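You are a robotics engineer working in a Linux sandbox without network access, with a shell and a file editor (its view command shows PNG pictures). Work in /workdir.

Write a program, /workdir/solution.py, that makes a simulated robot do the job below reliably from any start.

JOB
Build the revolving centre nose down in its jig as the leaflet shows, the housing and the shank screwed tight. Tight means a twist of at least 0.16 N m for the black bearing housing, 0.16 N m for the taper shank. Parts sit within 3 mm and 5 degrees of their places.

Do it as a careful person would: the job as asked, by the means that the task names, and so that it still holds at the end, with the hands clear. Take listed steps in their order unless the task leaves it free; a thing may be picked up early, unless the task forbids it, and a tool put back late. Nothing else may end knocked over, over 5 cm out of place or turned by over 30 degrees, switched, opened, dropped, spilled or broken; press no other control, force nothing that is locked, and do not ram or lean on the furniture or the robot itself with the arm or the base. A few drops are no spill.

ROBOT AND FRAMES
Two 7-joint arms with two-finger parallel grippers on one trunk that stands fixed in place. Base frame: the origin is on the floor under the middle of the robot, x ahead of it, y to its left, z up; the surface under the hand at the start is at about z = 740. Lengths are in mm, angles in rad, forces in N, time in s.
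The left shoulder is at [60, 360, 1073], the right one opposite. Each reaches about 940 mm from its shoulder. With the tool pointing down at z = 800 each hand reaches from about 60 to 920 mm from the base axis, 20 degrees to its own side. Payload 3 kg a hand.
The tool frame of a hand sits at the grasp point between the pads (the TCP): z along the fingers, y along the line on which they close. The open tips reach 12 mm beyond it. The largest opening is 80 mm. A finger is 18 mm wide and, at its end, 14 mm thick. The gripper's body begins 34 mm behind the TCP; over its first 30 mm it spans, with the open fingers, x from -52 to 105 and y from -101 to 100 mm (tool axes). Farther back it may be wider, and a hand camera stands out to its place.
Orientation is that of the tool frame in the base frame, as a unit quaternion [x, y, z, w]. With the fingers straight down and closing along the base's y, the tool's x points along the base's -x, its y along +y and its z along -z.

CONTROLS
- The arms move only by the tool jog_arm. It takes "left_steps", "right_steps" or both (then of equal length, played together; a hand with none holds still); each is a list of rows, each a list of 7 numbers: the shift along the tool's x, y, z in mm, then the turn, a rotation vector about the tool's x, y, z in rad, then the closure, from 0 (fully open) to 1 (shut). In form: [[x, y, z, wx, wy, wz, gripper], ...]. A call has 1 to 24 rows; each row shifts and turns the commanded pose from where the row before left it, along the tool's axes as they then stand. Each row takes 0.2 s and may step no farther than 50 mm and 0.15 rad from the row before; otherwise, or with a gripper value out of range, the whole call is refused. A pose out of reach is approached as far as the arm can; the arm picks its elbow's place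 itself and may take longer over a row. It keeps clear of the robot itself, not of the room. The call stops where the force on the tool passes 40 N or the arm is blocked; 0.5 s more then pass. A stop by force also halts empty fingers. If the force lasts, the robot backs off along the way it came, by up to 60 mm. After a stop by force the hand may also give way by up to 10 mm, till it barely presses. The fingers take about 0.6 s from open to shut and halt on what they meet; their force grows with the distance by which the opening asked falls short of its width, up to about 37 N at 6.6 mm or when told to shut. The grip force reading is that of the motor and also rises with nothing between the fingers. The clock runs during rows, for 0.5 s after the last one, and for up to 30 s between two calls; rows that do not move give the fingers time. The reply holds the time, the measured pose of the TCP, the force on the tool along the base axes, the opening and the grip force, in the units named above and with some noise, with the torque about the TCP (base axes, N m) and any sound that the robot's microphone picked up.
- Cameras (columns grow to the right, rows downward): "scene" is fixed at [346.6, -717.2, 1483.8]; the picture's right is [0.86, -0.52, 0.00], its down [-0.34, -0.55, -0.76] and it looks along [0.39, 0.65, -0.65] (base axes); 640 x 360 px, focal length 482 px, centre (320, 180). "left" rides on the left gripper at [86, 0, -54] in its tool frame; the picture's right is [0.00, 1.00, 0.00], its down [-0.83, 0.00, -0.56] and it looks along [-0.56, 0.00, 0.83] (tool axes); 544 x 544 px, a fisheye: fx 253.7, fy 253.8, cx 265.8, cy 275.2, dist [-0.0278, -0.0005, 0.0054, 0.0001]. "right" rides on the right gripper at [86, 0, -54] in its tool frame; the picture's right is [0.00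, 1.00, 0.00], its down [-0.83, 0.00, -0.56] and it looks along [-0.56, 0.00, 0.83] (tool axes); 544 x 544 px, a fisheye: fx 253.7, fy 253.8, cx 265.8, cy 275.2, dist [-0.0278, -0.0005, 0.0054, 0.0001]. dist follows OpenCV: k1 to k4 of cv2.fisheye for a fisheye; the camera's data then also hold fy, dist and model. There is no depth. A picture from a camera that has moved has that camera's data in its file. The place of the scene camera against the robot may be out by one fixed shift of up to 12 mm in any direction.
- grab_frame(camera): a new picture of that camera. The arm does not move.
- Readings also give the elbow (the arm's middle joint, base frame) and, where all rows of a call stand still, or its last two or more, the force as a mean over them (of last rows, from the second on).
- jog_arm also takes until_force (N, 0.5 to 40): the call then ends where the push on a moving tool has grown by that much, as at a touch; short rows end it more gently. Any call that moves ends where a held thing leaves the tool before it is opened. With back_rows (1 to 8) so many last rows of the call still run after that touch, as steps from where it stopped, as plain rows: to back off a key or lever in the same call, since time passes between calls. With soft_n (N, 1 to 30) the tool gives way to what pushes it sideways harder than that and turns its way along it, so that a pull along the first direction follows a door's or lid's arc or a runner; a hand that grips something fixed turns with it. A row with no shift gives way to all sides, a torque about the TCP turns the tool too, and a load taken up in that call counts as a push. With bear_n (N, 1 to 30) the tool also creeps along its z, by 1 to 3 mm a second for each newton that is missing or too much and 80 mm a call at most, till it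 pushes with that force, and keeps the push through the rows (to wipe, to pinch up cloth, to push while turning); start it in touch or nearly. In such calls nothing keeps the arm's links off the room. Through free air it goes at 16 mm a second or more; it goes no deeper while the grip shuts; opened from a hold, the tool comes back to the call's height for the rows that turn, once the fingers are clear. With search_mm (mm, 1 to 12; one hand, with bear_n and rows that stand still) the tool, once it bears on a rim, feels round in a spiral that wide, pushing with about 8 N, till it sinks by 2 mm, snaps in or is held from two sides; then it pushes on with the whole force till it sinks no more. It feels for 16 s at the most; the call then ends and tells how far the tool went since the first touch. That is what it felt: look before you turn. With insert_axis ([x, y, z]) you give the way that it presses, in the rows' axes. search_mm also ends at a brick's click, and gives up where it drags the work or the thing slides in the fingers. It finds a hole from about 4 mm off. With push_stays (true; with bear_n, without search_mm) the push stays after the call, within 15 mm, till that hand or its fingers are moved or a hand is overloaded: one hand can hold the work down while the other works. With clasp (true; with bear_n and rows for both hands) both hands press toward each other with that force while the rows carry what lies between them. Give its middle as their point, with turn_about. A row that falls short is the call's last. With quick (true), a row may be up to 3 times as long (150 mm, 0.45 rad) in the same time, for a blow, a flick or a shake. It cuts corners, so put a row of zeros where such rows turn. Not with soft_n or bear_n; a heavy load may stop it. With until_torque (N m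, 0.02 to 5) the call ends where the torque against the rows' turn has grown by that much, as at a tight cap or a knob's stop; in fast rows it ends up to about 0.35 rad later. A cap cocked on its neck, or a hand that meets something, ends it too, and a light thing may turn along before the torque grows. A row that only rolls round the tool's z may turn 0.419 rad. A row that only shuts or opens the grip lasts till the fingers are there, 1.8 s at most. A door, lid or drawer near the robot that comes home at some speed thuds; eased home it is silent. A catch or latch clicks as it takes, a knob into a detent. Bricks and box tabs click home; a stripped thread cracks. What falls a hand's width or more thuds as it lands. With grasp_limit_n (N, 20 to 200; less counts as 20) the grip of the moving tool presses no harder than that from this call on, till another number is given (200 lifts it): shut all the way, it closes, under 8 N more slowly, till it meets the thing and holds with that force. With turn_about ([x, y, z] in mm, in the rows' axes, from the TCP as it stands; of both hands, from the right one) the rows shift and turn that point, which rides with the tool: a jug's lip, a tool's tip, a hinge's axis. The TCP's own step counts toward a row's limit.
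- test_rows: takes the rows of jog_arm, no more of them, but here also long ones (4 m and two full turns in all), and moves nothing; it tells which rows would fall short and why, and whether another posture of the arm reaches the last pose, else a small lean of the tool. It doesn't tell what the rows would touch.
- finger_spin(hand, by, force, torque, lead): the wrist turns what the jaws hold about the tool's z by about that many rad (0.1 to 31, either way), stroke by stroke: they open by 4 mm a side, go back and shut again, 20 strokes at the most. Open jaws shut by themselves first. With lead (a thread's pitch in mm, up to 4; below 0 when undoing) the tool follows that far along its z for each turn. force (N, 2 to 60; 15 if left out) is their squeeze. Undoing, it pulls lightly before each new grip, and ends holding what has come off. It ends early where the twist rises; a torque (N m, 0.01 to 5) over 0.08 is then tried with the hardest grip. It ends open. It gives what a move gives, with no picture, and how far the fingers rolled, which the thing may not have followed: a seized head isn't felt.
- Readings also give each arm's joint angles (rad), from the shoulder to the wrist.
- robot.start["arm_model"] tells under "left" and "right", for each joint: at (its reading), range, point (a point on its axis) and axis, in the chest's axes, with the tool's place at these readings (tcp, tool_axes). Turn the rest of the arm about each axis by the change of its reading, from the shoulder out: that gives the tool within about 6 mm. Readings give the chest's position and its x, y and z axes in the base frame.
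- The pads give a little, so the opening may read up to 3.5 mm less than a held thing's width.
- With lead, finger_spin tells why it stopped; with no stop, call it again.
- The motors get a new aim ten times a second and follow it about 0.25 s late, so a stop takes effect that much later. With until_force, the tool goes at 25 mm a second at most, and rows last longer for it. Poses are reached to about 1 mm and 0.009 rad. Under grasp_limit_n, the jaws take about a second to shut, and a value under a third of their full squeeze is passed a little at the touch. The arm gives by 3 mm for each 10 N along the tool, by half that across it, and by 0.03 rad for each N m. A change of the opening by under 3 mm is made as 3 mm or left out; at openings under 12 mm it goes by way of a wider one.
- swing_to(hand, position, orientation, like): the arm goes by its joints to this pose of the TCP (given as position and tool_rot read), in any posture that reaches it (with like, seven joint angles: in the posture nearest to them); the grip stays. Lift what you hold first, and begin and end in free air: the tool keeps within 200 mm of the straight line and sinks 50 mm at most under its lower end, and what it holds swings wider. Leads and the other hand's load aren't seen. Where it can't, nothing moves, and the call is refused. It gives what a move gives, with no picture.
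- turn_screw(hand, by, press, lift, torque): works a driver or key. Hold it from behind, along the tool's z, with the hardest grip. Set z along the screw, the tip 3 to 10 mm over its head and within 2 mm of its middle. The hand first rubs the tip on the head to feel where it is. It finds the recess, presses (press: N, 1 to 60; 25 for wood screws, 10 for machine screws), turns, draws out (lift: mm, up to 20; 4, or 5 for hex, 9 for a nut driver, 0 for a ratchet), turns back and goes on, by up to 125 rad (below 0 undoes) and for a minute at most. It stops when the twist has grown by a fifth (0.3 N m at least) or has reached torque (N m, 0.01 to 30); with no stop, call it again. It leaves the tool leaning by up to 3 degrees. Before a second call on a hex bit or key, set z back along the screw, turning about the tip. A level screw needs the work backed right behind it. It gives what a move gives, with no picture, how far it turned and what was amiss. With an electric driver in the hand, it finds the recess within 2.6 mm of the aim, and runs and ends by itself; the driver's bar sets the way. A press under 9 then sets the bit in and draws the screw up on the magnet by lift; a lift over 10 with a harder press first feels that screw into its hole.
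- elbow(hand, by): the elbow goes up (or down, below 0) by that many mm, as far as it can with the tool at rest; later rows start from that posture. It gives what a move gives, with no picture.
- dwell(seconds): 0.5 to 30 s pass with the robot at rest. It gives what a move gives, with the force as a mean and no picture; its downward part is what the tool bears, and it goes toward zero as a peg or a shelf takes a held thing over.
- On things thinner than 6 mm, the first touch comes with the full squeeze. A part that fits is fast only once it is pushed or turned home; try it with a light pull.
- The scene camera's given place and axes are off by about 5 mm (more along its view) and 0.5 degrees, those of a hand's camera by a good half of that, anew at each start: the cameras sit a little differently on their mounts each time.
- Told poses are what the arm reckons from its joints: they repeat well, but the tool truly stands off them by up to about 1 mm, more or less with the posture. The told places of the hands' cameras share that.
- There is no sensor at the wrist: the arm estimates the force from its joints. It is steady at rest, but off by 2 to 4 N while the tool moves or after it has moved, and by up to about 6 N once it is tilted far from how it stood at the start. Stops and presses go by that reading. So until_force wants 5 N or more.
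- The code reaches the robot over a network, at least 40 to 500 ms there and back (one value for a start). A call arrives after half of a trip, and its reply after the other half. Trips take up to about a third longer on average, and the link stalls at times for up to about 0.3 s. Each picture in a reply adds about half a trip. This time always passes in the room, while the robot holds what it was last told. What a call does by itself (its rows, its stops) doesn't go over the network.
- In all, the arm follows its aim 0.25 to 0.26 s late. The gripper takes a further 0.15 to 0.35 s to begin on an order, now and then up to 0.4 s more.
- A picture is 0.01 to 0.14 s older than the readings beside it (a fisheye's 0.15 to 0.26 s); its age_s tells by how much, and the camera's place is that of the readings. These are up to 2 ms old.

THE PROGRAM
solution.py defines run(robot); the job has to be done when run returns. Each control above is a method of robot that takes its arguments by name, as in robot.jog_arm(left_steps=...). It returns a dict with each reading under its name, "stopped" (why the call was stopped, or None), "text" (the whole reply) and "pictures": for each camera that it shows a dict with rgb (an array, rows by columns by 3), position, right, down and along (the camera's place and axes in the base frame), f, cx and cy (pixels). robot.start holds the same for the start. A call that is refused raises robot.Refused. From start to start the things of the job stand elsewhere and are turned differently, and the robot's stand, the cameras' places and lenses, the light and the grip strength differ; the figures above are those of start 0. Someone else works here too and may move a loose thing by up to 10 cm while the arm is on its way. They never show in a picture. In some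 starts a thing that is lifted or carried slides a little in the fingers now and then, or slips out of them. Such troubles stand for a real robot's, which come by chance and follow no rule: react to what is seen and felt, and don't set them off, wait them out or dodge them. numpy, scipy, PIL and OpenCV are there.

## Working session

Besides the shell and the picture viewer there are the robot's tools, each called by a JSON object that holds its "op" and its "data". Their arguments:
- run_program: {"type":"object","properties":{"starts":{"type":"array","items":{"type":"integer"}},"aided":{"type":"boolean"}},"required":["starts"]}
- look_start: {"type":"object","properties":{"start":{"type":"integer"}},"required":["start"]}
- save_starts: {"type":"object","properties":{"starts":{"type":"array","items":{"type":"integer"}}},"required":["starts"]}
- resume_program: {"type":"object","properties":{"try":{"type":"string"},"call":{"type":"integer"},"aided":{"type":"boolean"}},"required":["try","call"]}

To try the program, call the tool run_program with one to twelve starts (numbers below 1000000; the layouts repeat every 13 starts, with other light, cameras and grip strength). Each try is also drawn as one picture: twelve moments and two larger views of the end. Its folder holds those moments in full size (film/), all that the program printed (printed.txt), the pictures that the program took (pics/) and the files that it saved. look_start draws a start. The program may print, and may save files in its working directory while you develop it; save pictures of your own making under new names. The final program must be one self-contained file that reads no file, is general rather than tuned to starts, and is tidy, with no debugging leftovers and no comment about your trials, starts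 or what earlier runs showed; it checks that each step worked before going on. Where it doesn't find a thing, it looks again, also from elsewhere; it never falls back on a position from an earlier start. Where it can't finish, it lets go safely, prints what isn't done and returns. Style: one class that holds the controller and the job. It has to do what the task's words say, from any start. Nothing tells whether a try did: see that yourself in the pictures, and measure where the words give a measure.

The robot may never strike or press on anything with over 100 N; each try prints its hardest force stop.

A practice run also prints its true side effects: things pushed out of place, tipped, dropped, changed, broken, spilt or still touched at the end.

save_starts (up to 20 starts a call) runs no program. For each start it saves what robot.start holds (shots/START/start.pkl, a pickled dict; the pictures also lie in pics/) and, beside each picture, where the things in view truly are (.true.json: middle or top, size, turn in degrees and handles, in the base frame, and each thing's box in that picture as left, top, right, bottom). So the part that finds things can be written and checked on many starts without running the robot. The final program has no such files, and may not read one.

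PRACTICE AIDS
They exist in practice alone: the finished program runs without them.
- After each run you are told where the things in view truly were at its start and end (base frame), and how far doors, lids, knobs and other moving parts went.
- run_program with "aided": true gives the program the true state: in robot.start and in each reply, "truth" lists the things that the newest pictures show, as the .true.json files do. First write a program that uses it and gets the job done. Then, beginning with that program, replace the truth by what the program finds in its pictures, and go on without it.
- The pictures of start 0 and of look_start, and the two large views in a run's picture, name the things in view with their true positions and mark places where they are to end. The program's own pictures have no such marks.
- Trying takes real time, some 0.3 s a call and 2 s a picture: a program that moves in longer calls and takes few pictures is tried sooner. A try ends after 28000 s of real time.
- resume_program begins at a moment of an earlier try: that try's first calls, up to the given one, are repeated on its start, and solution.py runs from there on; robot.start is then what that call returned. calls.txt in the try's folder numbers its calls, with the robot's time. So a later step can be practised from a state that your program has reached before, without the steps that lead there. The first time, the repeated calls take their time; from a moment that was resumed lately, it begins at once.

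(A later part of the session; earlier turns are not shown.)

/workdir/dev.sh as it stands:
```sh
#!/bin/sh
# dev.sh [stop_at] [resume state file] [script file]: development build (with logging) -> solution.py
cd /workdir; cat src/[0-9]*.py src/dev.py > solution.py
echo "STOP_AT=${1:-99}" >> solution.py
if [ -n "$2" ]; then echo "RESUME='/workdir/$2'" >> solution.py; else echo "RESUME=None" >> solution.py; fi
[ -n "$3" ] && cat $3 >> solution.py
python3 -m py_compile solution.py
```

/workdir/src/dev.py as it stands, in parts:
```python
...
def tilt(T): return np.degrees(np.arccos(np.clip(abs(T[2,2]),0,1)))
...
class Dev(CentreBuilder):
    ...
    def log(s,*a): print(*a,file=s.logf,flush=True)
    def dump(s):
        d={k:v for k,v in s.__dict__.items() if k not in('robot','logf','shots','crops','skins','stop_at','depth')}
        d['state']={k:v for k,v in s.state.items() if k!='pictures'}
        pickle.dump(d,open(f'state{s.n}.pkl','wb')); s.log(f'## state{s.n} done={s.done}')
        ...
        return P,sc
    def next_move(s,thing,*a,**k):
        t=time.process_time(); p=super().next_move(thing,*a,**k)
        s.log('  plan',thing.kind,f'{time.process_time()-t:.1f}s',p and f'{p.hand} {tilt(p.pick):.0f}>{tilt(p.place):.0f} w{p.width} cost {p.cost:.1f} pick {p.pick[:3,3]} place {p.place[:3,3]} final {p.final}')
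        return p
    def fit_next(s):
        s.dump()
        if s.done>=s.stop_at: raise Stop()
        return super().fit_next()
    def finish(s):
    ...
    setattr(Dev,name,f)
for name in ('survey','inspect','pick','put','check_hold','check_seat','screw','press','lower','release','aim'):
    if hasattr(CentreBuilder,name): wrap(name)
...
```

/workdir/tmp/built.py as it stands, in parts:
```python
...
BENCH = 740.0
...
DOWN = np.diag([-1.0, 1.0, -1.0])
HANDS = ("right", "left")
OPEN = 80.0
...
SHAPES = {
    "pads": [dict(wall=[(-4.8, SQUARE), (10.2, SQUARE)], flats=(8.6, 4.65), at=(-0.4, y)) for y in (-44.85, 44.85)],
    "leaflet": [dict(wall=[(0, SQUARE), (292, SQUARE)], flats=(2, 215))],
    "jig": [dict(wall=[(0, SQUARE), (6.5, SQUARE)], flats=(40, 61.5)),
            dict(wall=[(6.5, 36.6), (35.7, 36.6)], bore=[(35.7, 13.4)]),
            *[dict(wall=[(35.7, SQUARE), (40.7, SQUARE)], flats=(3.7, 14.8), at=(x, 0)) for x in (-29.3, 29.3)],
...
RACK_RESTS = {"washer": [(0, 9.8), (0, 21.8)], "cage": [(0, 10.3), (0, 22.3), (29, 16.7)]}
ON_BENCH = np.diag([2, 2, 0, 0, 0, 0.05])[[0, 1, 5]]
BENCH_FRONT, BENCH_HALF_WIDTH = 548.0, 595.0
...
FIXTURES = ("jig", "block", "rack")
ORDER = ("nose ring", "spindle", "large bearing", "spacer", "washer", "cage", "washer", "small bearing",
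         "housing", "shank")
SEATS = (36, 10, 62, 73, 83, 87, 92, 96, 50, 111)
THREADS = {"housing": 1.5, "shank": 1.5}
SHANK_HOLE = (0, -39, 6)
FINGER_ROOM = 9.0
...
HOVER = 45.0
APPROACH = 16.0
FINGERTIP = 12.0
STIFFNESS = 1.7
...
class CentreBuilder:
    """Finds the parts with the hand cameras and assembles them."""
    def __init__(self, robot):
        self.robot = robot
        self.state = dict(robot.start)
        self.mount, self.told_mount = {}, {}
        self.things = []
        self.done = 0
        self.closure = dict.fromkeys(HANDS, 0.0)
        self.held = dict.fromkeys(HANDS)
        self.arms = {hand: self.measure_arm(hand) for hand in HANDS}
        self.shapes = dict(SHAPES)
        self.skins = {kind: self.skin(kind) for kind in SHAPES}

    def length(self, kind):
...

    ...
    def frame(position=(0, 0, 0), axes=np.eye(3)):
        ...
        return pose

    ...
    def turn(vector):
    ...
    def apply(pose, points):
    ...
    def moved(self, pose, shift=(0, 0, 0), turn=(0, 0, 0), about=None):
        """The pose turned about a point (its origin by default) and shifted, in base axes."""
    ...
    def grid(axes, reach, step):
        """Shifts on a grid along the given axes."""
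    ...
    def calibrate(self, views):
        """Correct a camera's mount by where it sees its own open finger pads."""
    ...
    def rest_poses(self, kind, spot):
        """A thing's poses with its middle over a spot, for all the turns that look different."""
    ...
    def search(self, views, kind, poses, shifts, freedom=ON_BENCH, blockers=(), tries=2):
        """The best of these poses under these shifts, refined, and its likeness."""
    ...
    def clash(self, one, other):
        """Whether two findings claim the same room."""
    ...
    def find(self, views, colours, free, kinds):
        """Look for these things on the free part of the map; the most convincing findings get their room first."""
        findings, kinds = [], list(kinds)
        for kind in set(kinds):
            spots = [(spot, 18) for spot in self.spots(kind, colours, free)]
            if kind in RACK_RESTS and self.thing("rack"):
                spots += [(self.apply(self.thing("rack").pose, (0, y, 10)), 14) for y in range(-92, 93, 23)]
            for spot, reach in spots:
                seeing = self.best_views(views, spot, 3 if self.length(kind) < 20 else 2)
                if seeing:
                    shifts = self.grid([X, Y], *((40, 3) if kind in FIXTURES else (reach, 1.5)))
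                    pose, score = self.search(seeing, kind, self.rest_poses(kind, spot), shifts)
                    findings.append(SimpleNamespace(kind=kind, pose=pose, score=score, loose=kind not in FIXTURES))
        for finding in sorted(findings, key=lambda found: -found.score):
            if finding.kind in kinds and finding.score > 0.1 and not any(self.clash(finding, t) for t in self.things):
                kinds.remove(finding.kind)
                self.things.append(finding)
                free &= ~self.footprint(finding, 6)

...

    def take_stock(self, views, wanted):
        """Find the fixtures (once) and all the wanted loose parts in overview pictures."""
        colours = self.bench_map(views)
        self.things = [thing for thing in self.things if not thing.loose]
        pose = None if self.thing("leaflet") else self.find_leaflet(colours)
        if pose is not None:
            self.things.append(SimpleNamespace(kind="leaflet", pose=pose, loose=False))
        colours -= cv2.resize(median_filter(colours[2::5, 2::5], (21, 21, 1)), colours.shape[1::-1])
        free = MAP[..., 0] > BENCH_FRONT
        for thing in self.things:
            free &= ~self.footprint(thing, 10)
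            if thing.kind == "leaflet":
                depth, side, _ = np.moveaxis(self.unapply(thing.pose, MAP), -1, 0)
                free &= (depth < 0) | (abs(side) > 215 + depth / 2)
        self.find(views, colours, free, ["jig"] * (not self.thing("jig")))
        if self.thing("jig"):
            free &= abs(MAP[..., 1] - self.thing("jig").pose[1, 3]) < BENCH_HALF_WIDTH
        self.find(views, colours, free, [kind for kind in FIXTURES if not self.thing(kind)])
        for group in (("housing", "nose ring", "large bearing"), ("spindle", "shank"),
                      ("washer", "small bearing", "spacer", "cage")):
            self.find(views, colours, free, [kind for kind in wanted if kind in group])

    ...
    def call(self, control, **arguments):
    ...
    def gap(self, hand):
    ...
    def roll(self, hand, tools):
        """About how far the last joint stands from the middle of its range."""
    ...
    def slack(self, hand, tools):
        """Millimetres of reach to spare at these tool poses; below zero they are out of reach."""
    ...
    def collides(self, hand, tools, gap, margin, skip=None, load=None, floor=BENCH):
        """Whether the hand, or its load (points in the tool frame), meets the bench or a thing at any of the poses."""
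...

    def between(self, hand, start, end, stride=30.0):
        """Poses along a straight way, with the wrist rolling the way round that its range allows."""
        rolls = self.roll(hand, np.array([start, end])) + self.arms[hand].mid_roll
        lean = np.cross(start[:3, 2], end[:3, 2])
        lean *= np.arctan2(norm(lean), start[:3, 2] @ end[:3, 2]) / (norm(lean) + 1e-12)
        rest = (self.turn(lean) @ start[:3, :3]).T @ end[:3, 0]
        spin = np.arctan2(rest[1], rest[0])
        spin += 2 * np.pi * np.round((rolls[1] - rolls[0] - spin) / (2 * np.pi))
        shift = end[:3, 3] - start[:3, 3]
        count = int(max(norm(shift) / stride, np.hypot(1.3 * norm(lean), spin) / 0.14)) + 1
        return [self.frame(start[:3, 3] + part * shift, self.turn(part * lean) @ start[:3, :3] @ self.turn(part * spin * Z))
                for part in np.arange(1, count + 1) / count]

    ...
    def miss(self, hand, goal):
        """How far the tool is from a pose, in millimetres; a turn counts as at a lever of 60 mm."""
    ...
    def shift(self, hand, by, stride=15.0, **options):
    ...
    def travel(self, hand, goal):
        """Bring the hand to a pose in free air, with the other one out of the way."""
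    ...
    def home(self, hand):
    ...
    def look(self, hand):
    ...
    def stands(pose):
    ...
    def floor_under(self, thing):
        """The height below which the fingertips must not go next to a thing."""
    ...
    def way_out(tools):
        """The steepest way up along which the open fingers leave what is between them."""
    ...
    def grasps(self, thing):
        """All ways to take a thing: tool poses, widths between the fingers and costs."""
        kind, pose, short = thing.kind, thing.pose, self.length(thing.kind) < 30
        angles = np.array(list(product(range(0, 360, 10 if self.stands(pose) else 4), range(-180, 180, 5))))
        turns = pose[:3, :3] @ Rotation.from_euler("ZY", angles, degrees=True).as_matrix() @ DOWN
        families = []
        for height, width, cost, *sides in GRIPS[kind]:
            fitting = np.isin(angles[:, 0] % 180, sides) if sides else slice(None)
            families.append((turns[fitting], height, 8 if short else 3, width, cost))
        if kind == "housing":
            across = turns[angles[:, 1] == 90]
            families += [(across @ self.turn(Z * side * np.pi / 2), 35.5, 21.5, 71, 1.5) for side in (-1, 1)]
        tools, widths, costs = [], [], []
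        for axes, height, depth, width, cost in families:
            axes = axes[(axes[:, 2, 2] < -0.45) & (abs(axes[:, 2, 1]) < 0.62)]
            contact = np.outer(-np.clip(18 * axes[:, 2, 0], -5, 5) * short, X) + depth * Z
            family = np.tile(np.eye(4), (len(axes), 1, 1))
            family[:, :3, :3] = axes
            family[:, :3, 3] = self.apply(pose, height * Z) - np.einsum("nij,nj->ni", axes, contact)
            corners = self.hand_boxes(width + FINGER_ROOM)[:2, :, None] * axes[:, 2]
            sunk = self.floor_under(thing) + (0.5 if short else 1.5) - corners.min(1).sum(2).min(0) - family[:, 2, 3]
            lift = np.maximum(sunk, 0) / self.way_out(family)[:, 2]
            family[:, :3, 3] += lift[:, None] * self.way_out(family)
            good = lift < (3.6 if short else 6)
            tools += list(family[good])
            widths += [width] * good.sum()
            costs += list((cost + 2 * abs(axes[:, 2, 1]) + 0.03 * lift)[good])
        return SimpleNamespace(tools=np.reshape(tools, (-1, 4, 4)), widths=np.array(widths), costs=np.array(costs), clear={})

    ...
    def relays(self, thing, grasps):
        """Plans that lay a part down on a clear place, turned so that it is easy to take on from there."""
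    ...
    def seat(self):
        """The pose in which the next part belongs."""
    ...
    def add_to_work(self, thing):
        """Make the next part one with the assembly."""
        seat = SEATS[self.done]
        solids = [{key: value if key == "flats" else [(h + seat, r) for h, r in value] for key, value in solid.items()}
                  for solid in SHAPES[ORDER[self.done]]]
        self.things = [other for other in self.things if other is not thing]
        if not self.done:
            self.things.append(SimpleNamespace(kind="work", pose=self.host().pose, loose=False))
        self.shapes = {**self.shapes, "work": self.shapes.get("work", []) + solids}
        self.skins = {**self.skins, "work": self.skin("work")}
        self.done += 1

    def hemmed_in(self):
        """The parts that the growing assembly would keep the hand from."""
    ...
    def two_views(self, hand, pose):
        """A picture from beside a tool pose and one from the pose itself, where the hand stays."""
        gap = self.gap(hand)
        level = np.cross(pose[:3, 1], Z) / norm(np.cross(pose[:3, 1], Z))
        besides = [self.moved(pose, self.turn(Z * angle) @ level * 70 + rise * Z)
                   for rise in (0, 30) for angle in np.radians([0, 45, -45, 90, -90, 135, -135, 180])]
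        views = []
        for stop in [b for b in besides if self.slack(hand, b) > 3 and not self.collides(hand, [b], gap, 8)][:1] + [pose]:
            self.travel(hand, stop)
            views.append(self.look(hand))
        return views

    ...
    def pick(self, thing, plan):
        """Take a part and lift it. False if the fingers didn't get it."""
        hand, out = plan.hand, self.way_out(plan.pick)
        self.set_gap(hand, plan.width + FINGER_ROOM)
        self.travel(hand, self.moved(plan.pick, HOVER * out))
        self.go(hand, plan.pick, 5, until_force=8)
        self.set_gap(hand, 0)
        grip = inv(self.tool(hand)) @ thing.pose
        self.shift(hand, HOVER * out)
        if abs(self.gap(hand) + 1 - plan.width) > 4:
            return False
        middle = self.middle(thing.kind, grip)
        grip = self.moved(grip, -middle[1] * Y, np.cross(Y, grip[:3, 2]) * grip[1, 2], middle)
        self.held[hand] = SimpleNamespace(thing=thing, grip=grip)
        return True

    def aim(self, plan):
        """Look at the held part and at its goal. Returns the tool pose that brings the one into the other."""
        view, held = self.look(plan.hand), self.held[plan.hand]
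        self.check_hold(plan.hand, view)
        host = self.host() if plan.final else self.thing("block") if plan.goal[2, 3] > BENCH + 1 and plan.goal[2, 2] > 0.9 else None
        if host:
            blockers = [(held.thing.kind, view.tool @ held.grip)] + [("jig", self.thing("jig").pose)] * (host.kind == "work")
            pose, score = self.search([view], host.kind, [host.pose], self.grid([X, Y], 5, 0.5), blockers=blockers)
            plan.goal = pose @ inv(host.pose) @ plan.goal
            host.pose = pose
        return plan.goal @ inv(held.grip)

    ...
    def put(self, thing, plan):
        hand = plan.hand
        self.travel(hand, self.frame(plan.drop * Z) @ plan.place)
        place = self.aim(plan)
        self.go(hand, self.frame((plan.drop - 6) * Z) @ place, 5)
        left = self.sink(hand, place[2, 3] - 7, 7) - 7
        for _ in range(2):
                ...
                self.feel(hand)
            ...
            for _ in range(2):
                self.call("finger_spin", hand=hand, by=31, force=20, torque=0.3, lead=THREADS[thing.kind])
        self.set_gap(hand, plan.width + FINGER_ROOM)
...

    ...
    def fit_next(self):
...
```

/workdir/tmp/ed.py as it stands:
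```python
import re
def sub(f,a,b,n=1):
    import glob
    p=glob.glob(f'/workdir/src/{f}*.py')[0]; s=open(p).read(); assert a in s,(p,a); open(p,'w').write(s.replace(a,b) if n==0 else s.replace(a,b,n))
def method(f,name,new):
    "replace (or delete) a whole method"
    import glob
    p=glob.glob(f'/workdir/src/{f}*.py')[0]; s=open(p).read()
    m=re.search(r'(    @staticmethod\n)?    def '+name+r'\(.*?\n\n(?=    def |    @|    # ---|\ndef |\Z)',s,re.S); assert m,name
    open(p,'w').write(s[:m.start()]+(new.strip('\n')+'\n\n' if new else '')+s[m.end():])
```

{"op": "resume_program", "data": {"try": "010_start7", "call": 267}}

```text
start 7: the program ran to its end; ended at 773 s after 30 calls; force stops 0; side effects: none; picture: runs/011_start7/film.png
truly, at the start (base frame, mm): bronze nose ring middle [847.0, -253.0, 751.0], turned 152.0 degrees; pointed spindle middle [688.0, -231.0, 756.0], turned -26.0 degrees; large ball bearing middle [709.0, 206.0, 745.0], turned 147.0 degrees; bronze spacer middle [865.0, 94.0, 745.0], turned -145.0 degrees; black thrust washer middle [805.0, 140.0, 762.0], turned -90.0 degrees; ball cage middle [809.0, 94.0, 750.0], turned -90.0 degrees; black thrust washer middle [805.0, 0.0, 762.0], turned -90.0 degrees; small ball bearing middle [654.0, -108.0, 744.0], turned 177.0 degrees; black bearing housing middle [673.0, -341.0, 764.0], turned 114.0 degrees; taper shank middle [854.0, -574.0, 751.0], turned -10.0 degrees
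truly, at the end (base frame, mm): bronze nose ring middle [770.0, -161.0, 787.0], turned -91.0 degrees; pointed spindle middle [770.0, -161.0, 799.0], turned 72.0 degrees; large ball bearing middle [770.0, -161.0, 807.0], turned 67.0 degrees; bronze spacer middle [770.0, -160.0, 818.0], turned 166.0 degrees; black thrust washer middle [770.0, -161.0, 825.0], turned -108.0 degrees; ball cage middle [770.0, -161.0, 829.0], turned -111.0 degrees; black thrust washer middle [770.0, -161.0, 834.0], turned -100.0 degrees; small ball bearing middle [770.0, -161.0, 840.0], turned 136.0 degrees; black bearing housing middle [770.0, -161.0, 826.0], turned -135.0 degrees; taper shank middle [854.0, -574.0, 751.0], turned -10.0 degrees; leaflet middle [1003.0, -112.0, 873.0], turned -88.0 degrees
(row 2: the arm is stretched; short by 233.0 mm and 0.0 rad; another posture of the arm reaches the last pose)'}
0 2 {} -0.442 [0.19, 0.29, 0.03] [2.2, 0.3, 0.7]  None
0.01 1 {} -0.435 [0.19, 0.38, 0.11] [2.0, -0.4, 1.1]  None
0.01 1 {} -0.426 [0.07, 0.18, -0.01] [0.9, -0.1, 0.7]  None
0.01 1 {} -0.424 [0.06, 0.11, 0.16] [0.5, -0.3, 0.5]  None
-0.01 1 {} -0.424 [0.07, 0.11, -0.09] [0.5, -0.2, 0.7]  None
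-0.01 1 {} -0.429 [-0.01, 0.1, -0.25] [0.2, 0.0, 0.9]  None
-0.01 1 {} -0.438 [0.13, 0.02, -0.16] [0.1, -0.7, 1.0]  None
-0.01 1 {} -0.449 [0.2, 0.04, -0.05] [0.1, -1.1, 0.7]  None
-0.01 1 {} -0.457 [0.16, 0.05, 0.04] [0.3, -0.4, -0.2]  None
-0.01 1 {} -0.464 [0.24, -0.01, 0.12] [0.1, -0.6, 0.2]  None
-0.01 1 {} -0.475 [0.21, -0.1, 0.11] [0.2, -0.1, 1.0]  None
-0.01 1 {} -0.478 [0.11, 0.0, -0.09] [0.0, 0.3, 0.8]  None
-0.01 1 {} -0.485 [0.23, 0.14, -0.1] [0.2, -0.1, 0.9]  None
-0.03 2 {} -0.545 [0.07, 0.19, -0.02] [1.3, -0.4, -0.2]  None
-0.03 2 {} -0.593 [-0.05, -0.02, -0.24] [1.0, 0.6, 0.7]  None
-0.03 2 {} -0.653 [-0.11, -0.03, -0.05] [1.2, 0.2, 0.8]  None
-0.03 2 {} -0.71 [-0.25, -0.06, -0.02] [1.5, 0.5, 1.0]  None
-0.03 2 {} -0.764 [-0.05, -0.1, -0.05] [-0.4, -1.2, 0.4]  None
['stopped', 'text', 't', 'chest position', 'chest axes', 'truth', 'arm_model', 'stopped in row 4 (right hand)', 'stopped in row 13 (right hand)', 'the right tool went since the first touch', 'stopped in row 3 (right hand)', 'stopped in row 2 (right hand)', 'stopped in row 5 (right hand)', 'stopped in row 16 (right hand)', 'stopped in row 5 (left hand)', 'stopped in row 10 (right hand)', 'stopped in row 14 (right hand)', 'stopped in row 4 (left hand)', 'the left tool went since the first touch', 'stopped in row 2 (left hand)', 'stopped in row 7 (right hand)', 'stopped in row 6 (right hand)', 'stopped in row 11 (right hand)', 'fingers rolled', 'strokes', 'taken', 'pictures']
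0]]
fingers rolled: 0.314
strokes: 2
stopped: the twist at the wrist rose to the torque asked for [0.05, -0.03, 0.13]
0 2 {} -0.272 [0.47, 0.23, 0.07] [1.3, -0.8, 0.6]  None
0.02 20 {'until_torque': 0.3} -0.258 [0.16, -0.03, -0.06] [0.0, -0.1, 0.4] stopped in row 3 (right hand): the torque grew by the amount None
0.02 20 {'until_torque': 0.5} -0.248 [0.1, 0.19, -0.08] [0.9, 0.0, 1.0] stopped in row 3 (right hand): the torque grew by the amount None
0.02 20 {'until_torque': 0.8} -0.229 [0.22, 0.03, 0.03] [0.0, -0.3, 0.6] stopped in row 4 (right hand): the torque grew by the amount None
done 9 calls 295 real 113s
```

```bash
cd /workdir; head -c 1500 runs/011_start7/printed.txt | head -2; sleep 100; cat tmp/d1.txt
```

```text
{'stopped': None, 'text': 'every row is in reach', 'every row is in reach': ''}
{'stopped': None, 'text': 'right hand would fall short: row 2, 3, 5 (row 2: the arm is stretched; short by 233.0 mm and 0.0 rad; another posture of the arm reaches the last pose)', 'right hand would fall short': 'row 2, 3, 5 (row 2: the arm is stretched; short by 233.0 mm and 0.0 rad; another posture of the arm reaches the last pose)'}
1 11s  early hous R-21>7L 3.0|nos R0>0 0.2|spi R45>-40 3.5|lar R0>0 0.2|spa R0>0 0.6|was L20>20 1.6|cag L20>20 1.7|was L20>20 1.7|sma L30>30 2.7|hou R52>-45 3.7 R0>0 0.1|sha R46>-45 3.5 R0>0 0.5
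2 4s |nos L-10>-10 1.3|spi L-1>-1 0.3 L39>-45 3.0|lar L0>0 0.8|spa L0>0 0.8|was L0>0 0.9|cag L1>30 1.2|was L0>0 0.8|sma L15>15 1.3|hou R52>-45 3.7 R0>0 0.4|sha R12>2 1.6 R46>-45 3.6 R0>0 0.8
3 6s |nos R0>0 0.4|spi R37>-50 3.9|lar R0>0 0.4|spa L0>0 0.7|was L0>0 0.8|cag L1>30 1.1|was L0>0 0.7|sma R0>0 0.4|hou R7>7L 2.5 R52>-45 3.7 R0>0 0.4|sha R1>1 0.9 R46>-45 3.5 R0>0 0.8
4 7s |nos R0>0 0.6 R0>0 0.2|spi R44>-40 2.8|lar R0>0 0.4|spa R10>10 1.2|was L20>20 1.7|cag L20>20 1.7|was L20>20 1.7|sma R25>25 2.0|hou R52>-45 3.6 R0>0 0.1|sha R-1>-1 0.1 R46>-45 3.5 R0>0 0.5
5 19s  early hous NONE|nos R0>0 0.1|spi R-8>-2 1.3 R44>-40 3.0|lar R0>0 0.1|spa NONE|was L30>30 2.3|cag L5>30 2.0|was R15>15 1.3|sma L30>30 2.3|hou NONE|sha R8>2 1.0 R46>-45 3.5 R0>0 0.5
6 5s |nos R0>0 0.2|spi R35>-50 3.3|lar R15>15 1.3|spa R20>20 2.3|was L30>30 2.4|cag L8>35 2.5|was R15>15 1.4|sma R0>0 0.1|hou R52>-45 3.6 R0>0 0.1|sha R-1>-1 0.2 R46>-45 3.5 R0>0 0.5
7 5s |nos R0>0 0.8|spi R-24>60 4.1|lar R30>30 2.2|spa L25>25 1.9 R0>0 0.1|was L30>30 2.4|cag L30>30 2.5|was R15>15 1.3|sma R0>0 0.1|hou R52>-45 3.5 R0>0 0.1|sha R41>-50 3.7 R0>0 0.4
8 5s |nos R0>0 0.4|spi R44>-40 2.9|lar L0>0 0.7|spa L0>0 0.7|was L0>0 0.8|cag L1>30 1.2|was L0>0 0.7|sma L25>25 2.1|hou R-8>-8 1.5 R52>-45 3.7 R0>0 0.4|sha R-1>-1 0.1 R46>-45 3.5 R0>0 0.8
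9 6s  early larg R15>15 2.1|nos R0>0 0.5|spi R39>-45 3.0|lar R0>0 0.4|spa L0>0 0.6|was L0>0 0.8|cag L-14>15 1.1|was L0>0 0.7|sma R0>0 0.3|hou R2>2 0.4 L52>-45 3.6 R0>0 0.4|sha R41>-50 3.3 R0>0 0.8
10 6s |nos R0>0 0.3|spi R-24>-21 2.7 R44>-40 3.0|lar R0>0 0.1|spa L20>20 1.6|was L20>20 1.6|cag L20>20 1.8|was L20>20 1.7|sma R0>0 0.5|hou L52>-45 3.7 R0>0 0.1|sha R-14>-14 1.4 R46>-45 3.5 R0>0 0.5
11 4s |nos R0>0 0.1|spi R39>-45 3.0|lar L20>20 1.7|spa R0>0 0.2|was L20>20 1.7|cag L20>20 1.8|was L20>20 1.7|sma L30>30 2.5|hou R20>2 1.8 R52>-45 3.7 R0>0 0.1|sha R46>-45 3.4 R0>0 0.5
12 6s |nos R0>0 0.2|spi R39>-45 2.9|lar R0>0 0.1|spa R20>20 1.7|was R30>30 2.4|cag R20>20 1.7|was R10>10 1.1|sma R-5>-5 1.1|hou R-33>-7L 3.5 R52>-45 3.7 R0>0 0.1|sha R1>1 0.3 R46>-45 3.5 R0>0 0.4
```

```bash
cd /workdir; cat > src/60_job.py <<'E'
    # ------------------------------------------------------------------ looking

    def survey(self):
        """Photograph the whole bench, each time from other places, and find the fixtures and the loose parts."""
        ahead, height, sides = SURVEYS[self.surveys % len(SURVEYS)]
        self.surveys += 1
        views = []
        for hand, row in zip(HANDS, sides):
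            self.set_gap(hand, OPEN)
            for y in row:
                self.travel(hand, self.frame((ahead, y, BENCH + height), DOWN))
                views.append(self.look(hand))
            if self.mount[hand] is self.told_mount[hand]:
                self.calibrate(views[-len(row):])
        self.take_stock(views, ORDER[self.done:])

    def two_views(self, hand, pose):
        """A picture from beside a tool pose and one from the pose itself, where the hand stays."""
        level = np.cross(pose[:3, 1], Z) / norm(np.cross(pose[:3, 1], Z))
        besides = (self.moved(pose, self.turn(Z * angle) @ level * 70 + rise * Z)
                   for rise in (0, 30, 70) for angle in np.radians([0, 45, -45, 90, -90, 135, -135, 180]))
        clear = (b for b in besides if self.slack(hand, b) > 3 and not self.collides(hand, [b], self.gap(hand), 12))
        views = []
        for stop in (*islice(clear, 1), pose):
            self.travel(hand, stop)
            views.append(self.look(hand))
        return views

    def blockers(self, thing):
        """The things that may hide some of this one."""
        middle = self.middle(thing.kind, thing.pose)
        return [(other.kind, other.pose) for other in self.things if other is not thing and other.kind != "leaflet"
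                and norm(self.apply(other.pose, self.skins[other.kind]) - middle, axis=1).min() < 90]

    def upright_over(self, point):
        """The hand that reaches a point best with its fingers straight down, and that tool pose."""
        pose = self.frame(point, DOWN)
        return max(HANDS, key=lambda hand: self.slack(hand, pose)), pose

    def measure(self, fixture):
        """Measure a fixture's place from close by."""
        views = self.two_views(*self.upright_over(self.apply(fixture.pose, (self.length(fixture.kind) + 60) * Z)))
        pose, score = self.search(views, fixture.kind, [fixture.pose], self.grid([X, Y], 8, 0.75), UPRIGHT)
        if score < LEAST_LIKENESS[fixture.kind]:
            raise RuntimeError(f"the {fixture.kind} is not where it was seen")
        fixture.pose, fixture.measured = pose, True

    def inspect(self, thing, plan):
        """Measure a part's pose from close by."""
        self.set_gap(plan.hand, plan.width + FINGER_ROOM, wait=False)
        views = self.two_views(plan.hand, self.moved(plan.pick, HOVER * self.way_out(plan.pick)))
        kind, blockers = thing.kind, self.blockers(thing)
        in_block = kind == "shank" and self.stands(thing.pose)
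        poses = [thing.pose] if in_block else self.rest_poses(kind, self.middle(kind, thing.pose))
        pose, _ = self.search(views, kind, poses, self.grid([X, Y], 22, 1.1), blockers=blockers, tries=4)
        freedom = ANY_WAY if 0.7 < pose[2, 2] < 0.99 else UPRIGHT
        pose, score = self.search(views, kind, [pose], self.grid([X, Y], 3, 0.5), freedom, blockers)
        if score < LEAST_LIKENESS[kind]:
            self.forget(thing)
            raise RuntimeError(f"the {kind} is not where it was seen")
        thing.pose = pose

    def check_hold(self, view):
        """See whether the held part has slid or swung between the fingers, and if so, how it sits now."""
        held, tool = self.held[view.hand], view.tool
        kind, expected = held.thing.kind, view.tool @ held.grip
        across, closing, along = tool[:3, :3].T
        freedom = np.array([[*across, 0, 0, 0], [*(0.15 * along), 0, 0, 0], [0, 0, 0, *(0.01 * closing)]])
        pose, score = self.search([view], kind, [expected], self.grid([across], 2, 0.5), freedom)
        swung = [self.moved(expected, turn=closing * angle, about=self.apply(tool, 5 * Z))
                 for angle in np.radians(np.arange(-24, 25, 3))]
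        other, better = self.search([view], kind, swung, self.grid([across, along], 10, 0.8), freedom)
        if better > score + 0.1:
            pose = other
        ends = np.outer((0, 1), Z * self.length(kind))
        if norm(self.apply(pose, ends) - self.apply(expected, ends), axis=1).max() > 2:
            held.grip = inv(tool) @ pose
        held.thing.pose = tool @ held.grip

    def aim(self, plan):
        """Look at the held part and at its goal. Returns the tool pose that brings the one into the other."""
        view, host = self.look(plan.hand), plan.host
        self.check_hold(view)
        if host and host.kind == "work" and self.done > 1:
            pose, score = self.search([view], "work", [host.pose], self.grid([X, Y], 4, 0.5), ON_BENCH[:2],
                                      self.blockers(host))
            if score > 0.3:
                plan.goal = pose @ self.frame(SEATS[self.done] * Z, pose[:3, :3].T @ plan.goal[:3, :3])
        return plan.goal @ inv(self.held[plan.hand].grip)

    # ------------------------------------------------------------------ handling

    def choose(self, plans):
        """The first of these plans that the arm's joints allow."""
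        refused = []
        for plan in plans:
            turns = np.array([plan.pick[:3, :3], plan.place[:3, :3]])
            if not any(hand == plan.hand and abs(turns - other).max() < 0.2 for hand, other in refused):
                stops = [self.frame(HOVER * Z) @ plan.pick, plan.pick, self.frame(plan.drop * Z) @ plan.place, plan.place]
                if self.can_reach(plan.hand, stops):
                    return plan
                refused.append((plan.hand, turns))
        raise RuntimeError("there is no way to take the part")

    def holds(self, hand):
        held = self.held[hand]
        return bool(held) and -3.8 < self.gap(hand) - held.width < 2.5

    def pick(self, thing, plan):
        """Take a part and lift it."""
        hand, out = plan.hand, self.way_out(plan.pick)
        self.set_gap(hand, plan.width + FINGER_ROOM, wait=False)
        self.travel(hand, self.moved(plan.pick, HOVER * out))
        self.go(hand, plan.pick, 5, until_force=8)
        if self.miss(hand, plan.pick) > 3.5:
            raise RuntimeError(f"the fingers met something on their way to the {thing.kind}")
        self.set_gap(hand, 0)
        grip = inv(self.tool(hand)) @ thing.pose
        middle = self.middle(thing.kind, grip)
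        centred = self.moved(grip, -middle[1] * Y, np.cross(Y, grip[:3, 2]) * grip[1, 2], middle)
        self.held[hand] = SimpleNamespace(thing=thing, grip=centred, width=plan.width)
        if not self.holds(hand):
            self.held[hand] = None
            raise RuntimeError(f"the fingers did not close on the {thing.kind}")
        if self.shift(hand, HOVER * out) or not self.holds(hand):
            raise RuntimeError(f"the {thing.kind} did not come up with the hand")

    def sink(self, hand, height, force):
        """Lower the tool toward a height till it meets this force. Returns how far above that height it is then."""
        self.shift(hand, (height - 4 - force / STIFFNESS - self.tool(hand)[2, 3]) * Z, 5, until_force=force)
        return self.tool(hand)[2, 3] - height

    def lower(self, thing, plan):
        """Set the held part on or into its goal, far enough to let go, feeling for the way in if it meets a rim."""
        hand = plan.hand
        safe = SAFE_HEIGHTS.get(thing.kind, plan.drop - APPROACH - 3.5) if plan.final else 4
        for width in (4, 5, 7):
            place = self.aim(plan)
            self.go(hand, self.frame((plan.drop - 8) * Z) @ place, 5)
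            height = self.sink(hand, place[2, 3], 7)
            for _ in range(2):
                if safe < height < plan.drop - APPROACH - 3.5:
                    height = self.sink(hand, place[2, 3], 14)
                if height > safe and plan.host and self.holds(hand):
                    self.follow(hand, [], rest=2, bear_n=9, search_mm=width, insert_axis=(-place[2, :3]).tolist())
                    before, height = height, self.sink(hand, place[2, 3], 7)
                    if height > before - 2:
                        break
            if height <= safe or not self.holds(hand):
                return
            self.shift(hand, (plan.drop - height) * Z, rest=2)
        raise RuntimeError(f"the {thing.kind} does not go down into its place")

    def release(self, thing, plan):
        self.set_gap(plan.hand, max(plan.width + FINGER_ROOM, self.gap(plan.hand)))
        self.held[plan.hand], thing.pose = None, plan.goal
        self.shift(plan.hand, max(plan.drop, HOVER) * self.way_out(self.tool(plan.hand)))

    def put(self, thing, plan):
        """Carry the held part to its goal and leave it there."""
        self.travel(plan.hand, self.frame(plan.drop * Z) @ plan.place)
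        if not self.holds(plan.hand):
            raise RuntimeError(f"the {thing.kind} has slipped")
        self.lower(thing, plan)
        if plan.final and thing.kind in THREADS:
            self.screw(plan.hand, thing.kind)
        self.release(thing, plan)

    def screw(self, hand, kind):
        """Turn the part between the fingers down its thread till it withstands the tightening torque."""
        pitch, torque = THREADS[kind]
        for _ in range(5):
            if self.call("finger_spin", hand=hand, by=31, force=20, torque=torque, lead=pitch)["stopped"]:
                self.set_gap(hand, 0)
                if self.go(hand, self.tool(hand) @ self.frame(axes=self.turn(0.2 * Z)), turn=0.02, until_torque=torque):
                    self.tight.add(kind)
                    return

    def press(self, kind):
        """Push the next part home with the fingertips. Returns how far above its seat its top stays."""
        top = self.apply(self.seat(), (self.length(kind) + FINGERTIP) * Z)
        clear = max(top[2], BENCH + self.length(self.host().kind) + FINGERTIP) + 22
        hand, above = self.upright_over((*top[:2], clear))
        self.set_gap(hand, PRESS_GAPS.get(kind, 19), wait=False)
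        for force in (30, 37):
            self.travel(hand, above)
            height = self.sink(hand, top[2], force)
            self.go(hand, above)
            if height < 2:
                break
            above = self.moved(above, turn=Z * (1 if hand == "left" else -1))
        return height

    def recover(self):
        """After a mishap: lay down what a hand still holds, and bring the hands up clear of everything."""
        for hand in HANDS:
            held = self.held[hand]
            if held and self.gap(hand) > 8:
                self.shift(hand, max(0, BENCH + 150 - self.tool(hand)[2, 3]) * Z)
                held.thing.pose = self.tool(hand) @ held.grip
                grasp = SimpleNamespace(tools=self.tool(hand)[None], widths=np.array([held.width]), costs=np.zeros(1),
                                        clear={(other, 0): other == hand for other in HANDS})
                plan = self.choose(self.relays(held.thing, grasp))
                self.travel(hand, self.frame(HOVER * Z) @ plan.place)
                self.sink(hand, plan.place[2, 3], 7)
                self.release(held.thing, plan)
            elif self.tool(hand)[2, 3] < BENCH + 200:
                self.set_gap(hand, self.gap(hand) + FINGER_ROOM)
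                self.shift(hand, HOVER * self.way_out(self.tool(hand)))
            if held:
                self.held[hand] = None
                self.forget(held.thing)

    # ------------------------------------------------------------------ the job

    def move(self, thing, options):
        """Look closely at a part, take it and put it where the best of its plans leads. Returns that plan."""
        plan = next(options(thing), None)
        if plan is None:
            raise RuntimeError(f"there is no way to take the {thing.kind}")
        if plan.host and plan.host.kind in FIXTURES and not plan.host.measured:
            self.measure(plan.host)
        self.inspect(thing, plan)
        plan = self.choose(options(thing))
        self.pick(thing, plan)
        self.put(thing, plan)
        return plan

    def advance(self):
        """Do the next step toward seating the next part."""
        kind = ORDER[self.done]
        if not all(map(self.thing, (*FIXTURES, kind))):
            return self.survey()
        thing = self.thing(kind)
        if self.move(thing, self.moves).final:
            height = self.press(kind)
            if abs(height) > 2.4:
                self.forget(thing)
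                raise RuntimeError(f"the top of the {kind} is {height:.1f} mm off its height")
            self.add_to_work(thing)

    def run(self):
        if not self.things:
            self.survey()
            for thing in self.hemmed_in():
                self.move(thing, lambda part: self.relays(part, self.grasps(part)))
        for _ in range(40):
            if self.done == len(ORDER):
                break
            try:
                self.advance()
            except RuntimeError as trouble:
                print(trouble)
                self.troubles += 1
                if self.troubles > 3:
                    break
                self.recover()
        for hand in HANDS:
            self.travel(hand, self.home(hand))


def run(robot):
    CentreBuilder(robot).run()
E
cd tmp; python3 - <<'E'
from ed import *
sub('00','ON_BENCH = np.diag([2, 2, 0, 0, 0, 0.05])[[0, 1, 5]]','''# How freely a fit may shift (mm) and turn (rad) a pose.
ANY_WAY = np.diag([2, 2, 0.1, 0.05, 0.05, 0.05])
UPRIGHT, ON_BENCH = ANY_WAY[[0, 1, 2, 5]], ANY_WAY[[0, 1, 5]]
LEAST_LIKENESS = {**dict.fromkeys(SHAPES, 0.3), "spindle": 0.16, "shank": 0.22, "cage": 0.25}
# Overview pictures: how far ahead and how high the hands go, and to which places across the bench.
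SURVEYS = ((720, 240, ((-520, -300, -80), (320, 100))), (770, 200, ((-600, -420, -240, -90), (430, 250, 90))),
           (660, 220, ((-560, -380, -190), (380, 190, 0))))''')
sub('00','THREADS = {"housing": 1.5, "shank": 1.5}','''# Pitch (mm) and tightening torque (N m), the latter well over what is asked since the wrist feels it only roughly.
THREADS = {"housing": (1.5, 0.6), "shank": (1.5, 0.45)}
# How far above its seat a part may be let go, and the opening with which the fingertips meet its top.
SAFE_HEIGHTS = {"nose ring": 2.8, "spindle": 15, "housing": 7, "shank": 7}
PRESS_GAPS = {"nose ring": 26, "spindle": 0, "shank": 0}''')
sub('00','        self.done = 0\n','        self.done = self.surveys = self.troubles = 0\n        self.tight = set()\n')
sub('30','score=score, loose=kind not in FIXTURES))','score=score, loose=kind not in FIXTURES,\n                                                    measured=False))')
sub('30','''            if finding.kind in kinds and finding.score > 0.1 and not any(self.clash(finding, t) for t in self.things):''','''            if (finding.kind in kinds and finding.score > LEAST_LIKENESS[finding.kind]
                    and not any(self.clash(finding, thing) for thing in self.things)):''')
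sub('30','    def take_stock','''    def forget(self, thing):
        self.things = [other for other in self.things if other is not thing]

    def take_stock''')
sub('50','        self.things = [other for other in self.things if other is not thing]\n','        self.forget(thing)\n')
sub('50','(0.5 if short else 1.5)','np.clip(self.length(kind) / 4 - 1.7, -0.7, 1.5)')
sub('50','''            sunk = self.floor_under(thing) + np.clip(self.length(kind) / 4 - 1.7, -0.7, 1.5) - corners''','''            sunk = lowest - corners''')
sub('50','''        tools, widths, costs = [], [], []
''','''        lowest = self.floor_under(thing) + np.clip(self.length(kind) / 4 - 1.7, -0.7, 1.5)
        tools, widths, costs = [], [], []
''')
sub('40','def between(self, hand, start, end, stride=30.0):','def between(self, hand, start, end, stride=35.0, turn=0.14):')
sub('40','spin) / 0.14))','spin) / turn))')
method('40','follow','''
    def rows(self, hand, start, poses):
        steps = [inv(a) @ b for a, b in zip([start, *poses], poses)]
        return [[*step[:3, 3].tolist(), *Rotation.from_matrix(step[:3, :3]).as_rotvec().tolist(), self.closure[hand]]
                for step in steps]

    def can_reach(self, hand, stops):
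        """Whether the arm's joints let the tool go through these poses."""
        poses = [self.tool(hand)]
        for stop in stops:
            poses += self.between(hand, poses[-1], stop, 300, 1.0)
        return "fall short" not in self.robot.test_rows(**{hand + "_steps": self.rows(hand, poses[0], poses[1:])})["text"]

    def commanded(self, hand):
        """About where the arm is told to be: where it is, and as much farther as a push on the tool holds it back."""
        force = np.array(self.state[hand + "_force"])
        return self.moved(self.tool(hand), -force / STIFFNESS * (norm(force) > 8))

    def follow(self, hand, poses, rest=0, **options):
        """Jog through the poses, then stand still for some rows. Returns why it was stopped, or None."""
        rows = self.rows(hand, self.commanded(hand), poses) + [[0.0] * 6 + [self.closure[hand]]] * rest
        for first in range(0, len(rows), 24):
            stopped = self.call("jog_arm", **{hand + "_steps": rows[first:first + 24]}, **options)["stopped"]
            if stopped:
                return stopped
        return None
''')
method('40','go','''
    def go(self, hand, goal, stride=20.0, turn=0.14, rest=0, **options):
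        return self.follow(hand, self.between(hand, self.commanded(hand), goal, stride, turn), rest, **options)
''')
method('40','set_gap','''
    def set_gap(self, hand, gap, wait=True):
        """Open or shut the fingers, at once or with the next move."""
        self.closure[hand] = float(np.clip(1 - gap / OPEN, 0, 1))
        if wait:
            self.follow(hand, [], rest=2)
''')
sub('dev',"""    def next_move(s,thing,*a,**k):
        t=time.process_time(); p=super().next_move(thing,*a,**k)
        s.log('  plan',thing.kind,f'{time.process_time()-t:.1f}s',""","""    def can_reach(s,hand,stops):
        s.n+=1; r=super().can_reach(hand,stops)
        if not r: s.log('  !! test_rows refused',hand,[round(tilt(T)) for T in stops],[round(float(s.slack(hand,T))) for T in stops],[round(float(s.roll(hand,T)),1) for T in stops])
        return r
    def check_hold(s,view):
        h=s.held[view.hand]; g=h.grip; s.log('  <expect',s.middle(h.thing.kind,view.tool@g)); super().check_hold(view)
        if h.grip is not g: s.log('  !! grip changed',s.middle(h.thing.kind,h.grip)-s.middle(h.thing.kind,g),np.degrees(Rotation.from_matrix(h.grip[:3,:3]@g[:3,:3].T).as_rotvec()))
    def recover(s):
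        s.log('  !! recover',traceback.format_exc().splitlines()[-1]); super().recover()
    def choose(s,*a,**k):
        t=time.time(); p=super().choose(*a,**k)
        s.log('  plan',f'{time.time()-t:.1f}s',""")
sub('dev'," pick {p.pick[:3,3]} place {p.place[:3,3]} final"," final")
sub('dev',"def fit_next(s):","def advance(s):")
sub('dev',"super().fit_next()","super().advance()")
sub('dev',"'check_hold',","")
sub('dev',"if k!='pictures'}","if k!='pictures' and not k.startswith('stopped in')}")
E
cd ..; cat > tmp/s1.py <<'E'
def script(v):
    v.surveys=1; v.troubles=0; v.tight=set()
    for t in v.things: t.measured=False
    v.run()
E
./dev.sh 99 runs/010_start7/state267.pkl tmp/s1.py
```

```text
(no output)
```

{"op": "resume_program", "data": {"try": "010_start7", "call": 267, "aided": true}}

```text
start 7: the program ran to its end; ended at 955 s after 62 calls; force stops 0; side effects: none; picture: runs/012_start7/film.png
truly, at the start (base frame, mm): bronze nose ring middle [847.0, -253.0, 751.0], turned 152.0 degrees; pointed spindle middle [688.0, -231.0, 756.0], turned -26.0 degrees; large ball bearing middle [709.0, 206.0, 745.0], turned 147.0 degrees; bronze spacer middle [865.0, 94.0, 745.0], turned -145.0 degrees; black thrust washer middle [805.0, 140.0, 762.0], turned -90.0 degrees; ball cage middle [809.0, 94.0, 750.0], turned -90.0 degrees; black thrust washer middle [805.0, 0.0, 762.0], turned -90.0 degrees; small ball bearing middle [654.0, -108.0, 744.0], turned 177.0 degrees; black bearing housing middle [673.0, -341.0, 764.0], turned 114.0 degrees; taper shank middle [854.0, -574.0, 751.0], turned -10.0 degrees
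truly, at the end (base frame, mm): bronze nose ring middle [770.0, -160.0, 787.0], turned -92.0 degrees; black bearing housing middle [770.0, -160.0, 826.0], turned -136.0 degrees; taper shank middle [770.0, -160.0, 894.0], turned -164.0 degrees
done 10 calls 329 real 252s
```

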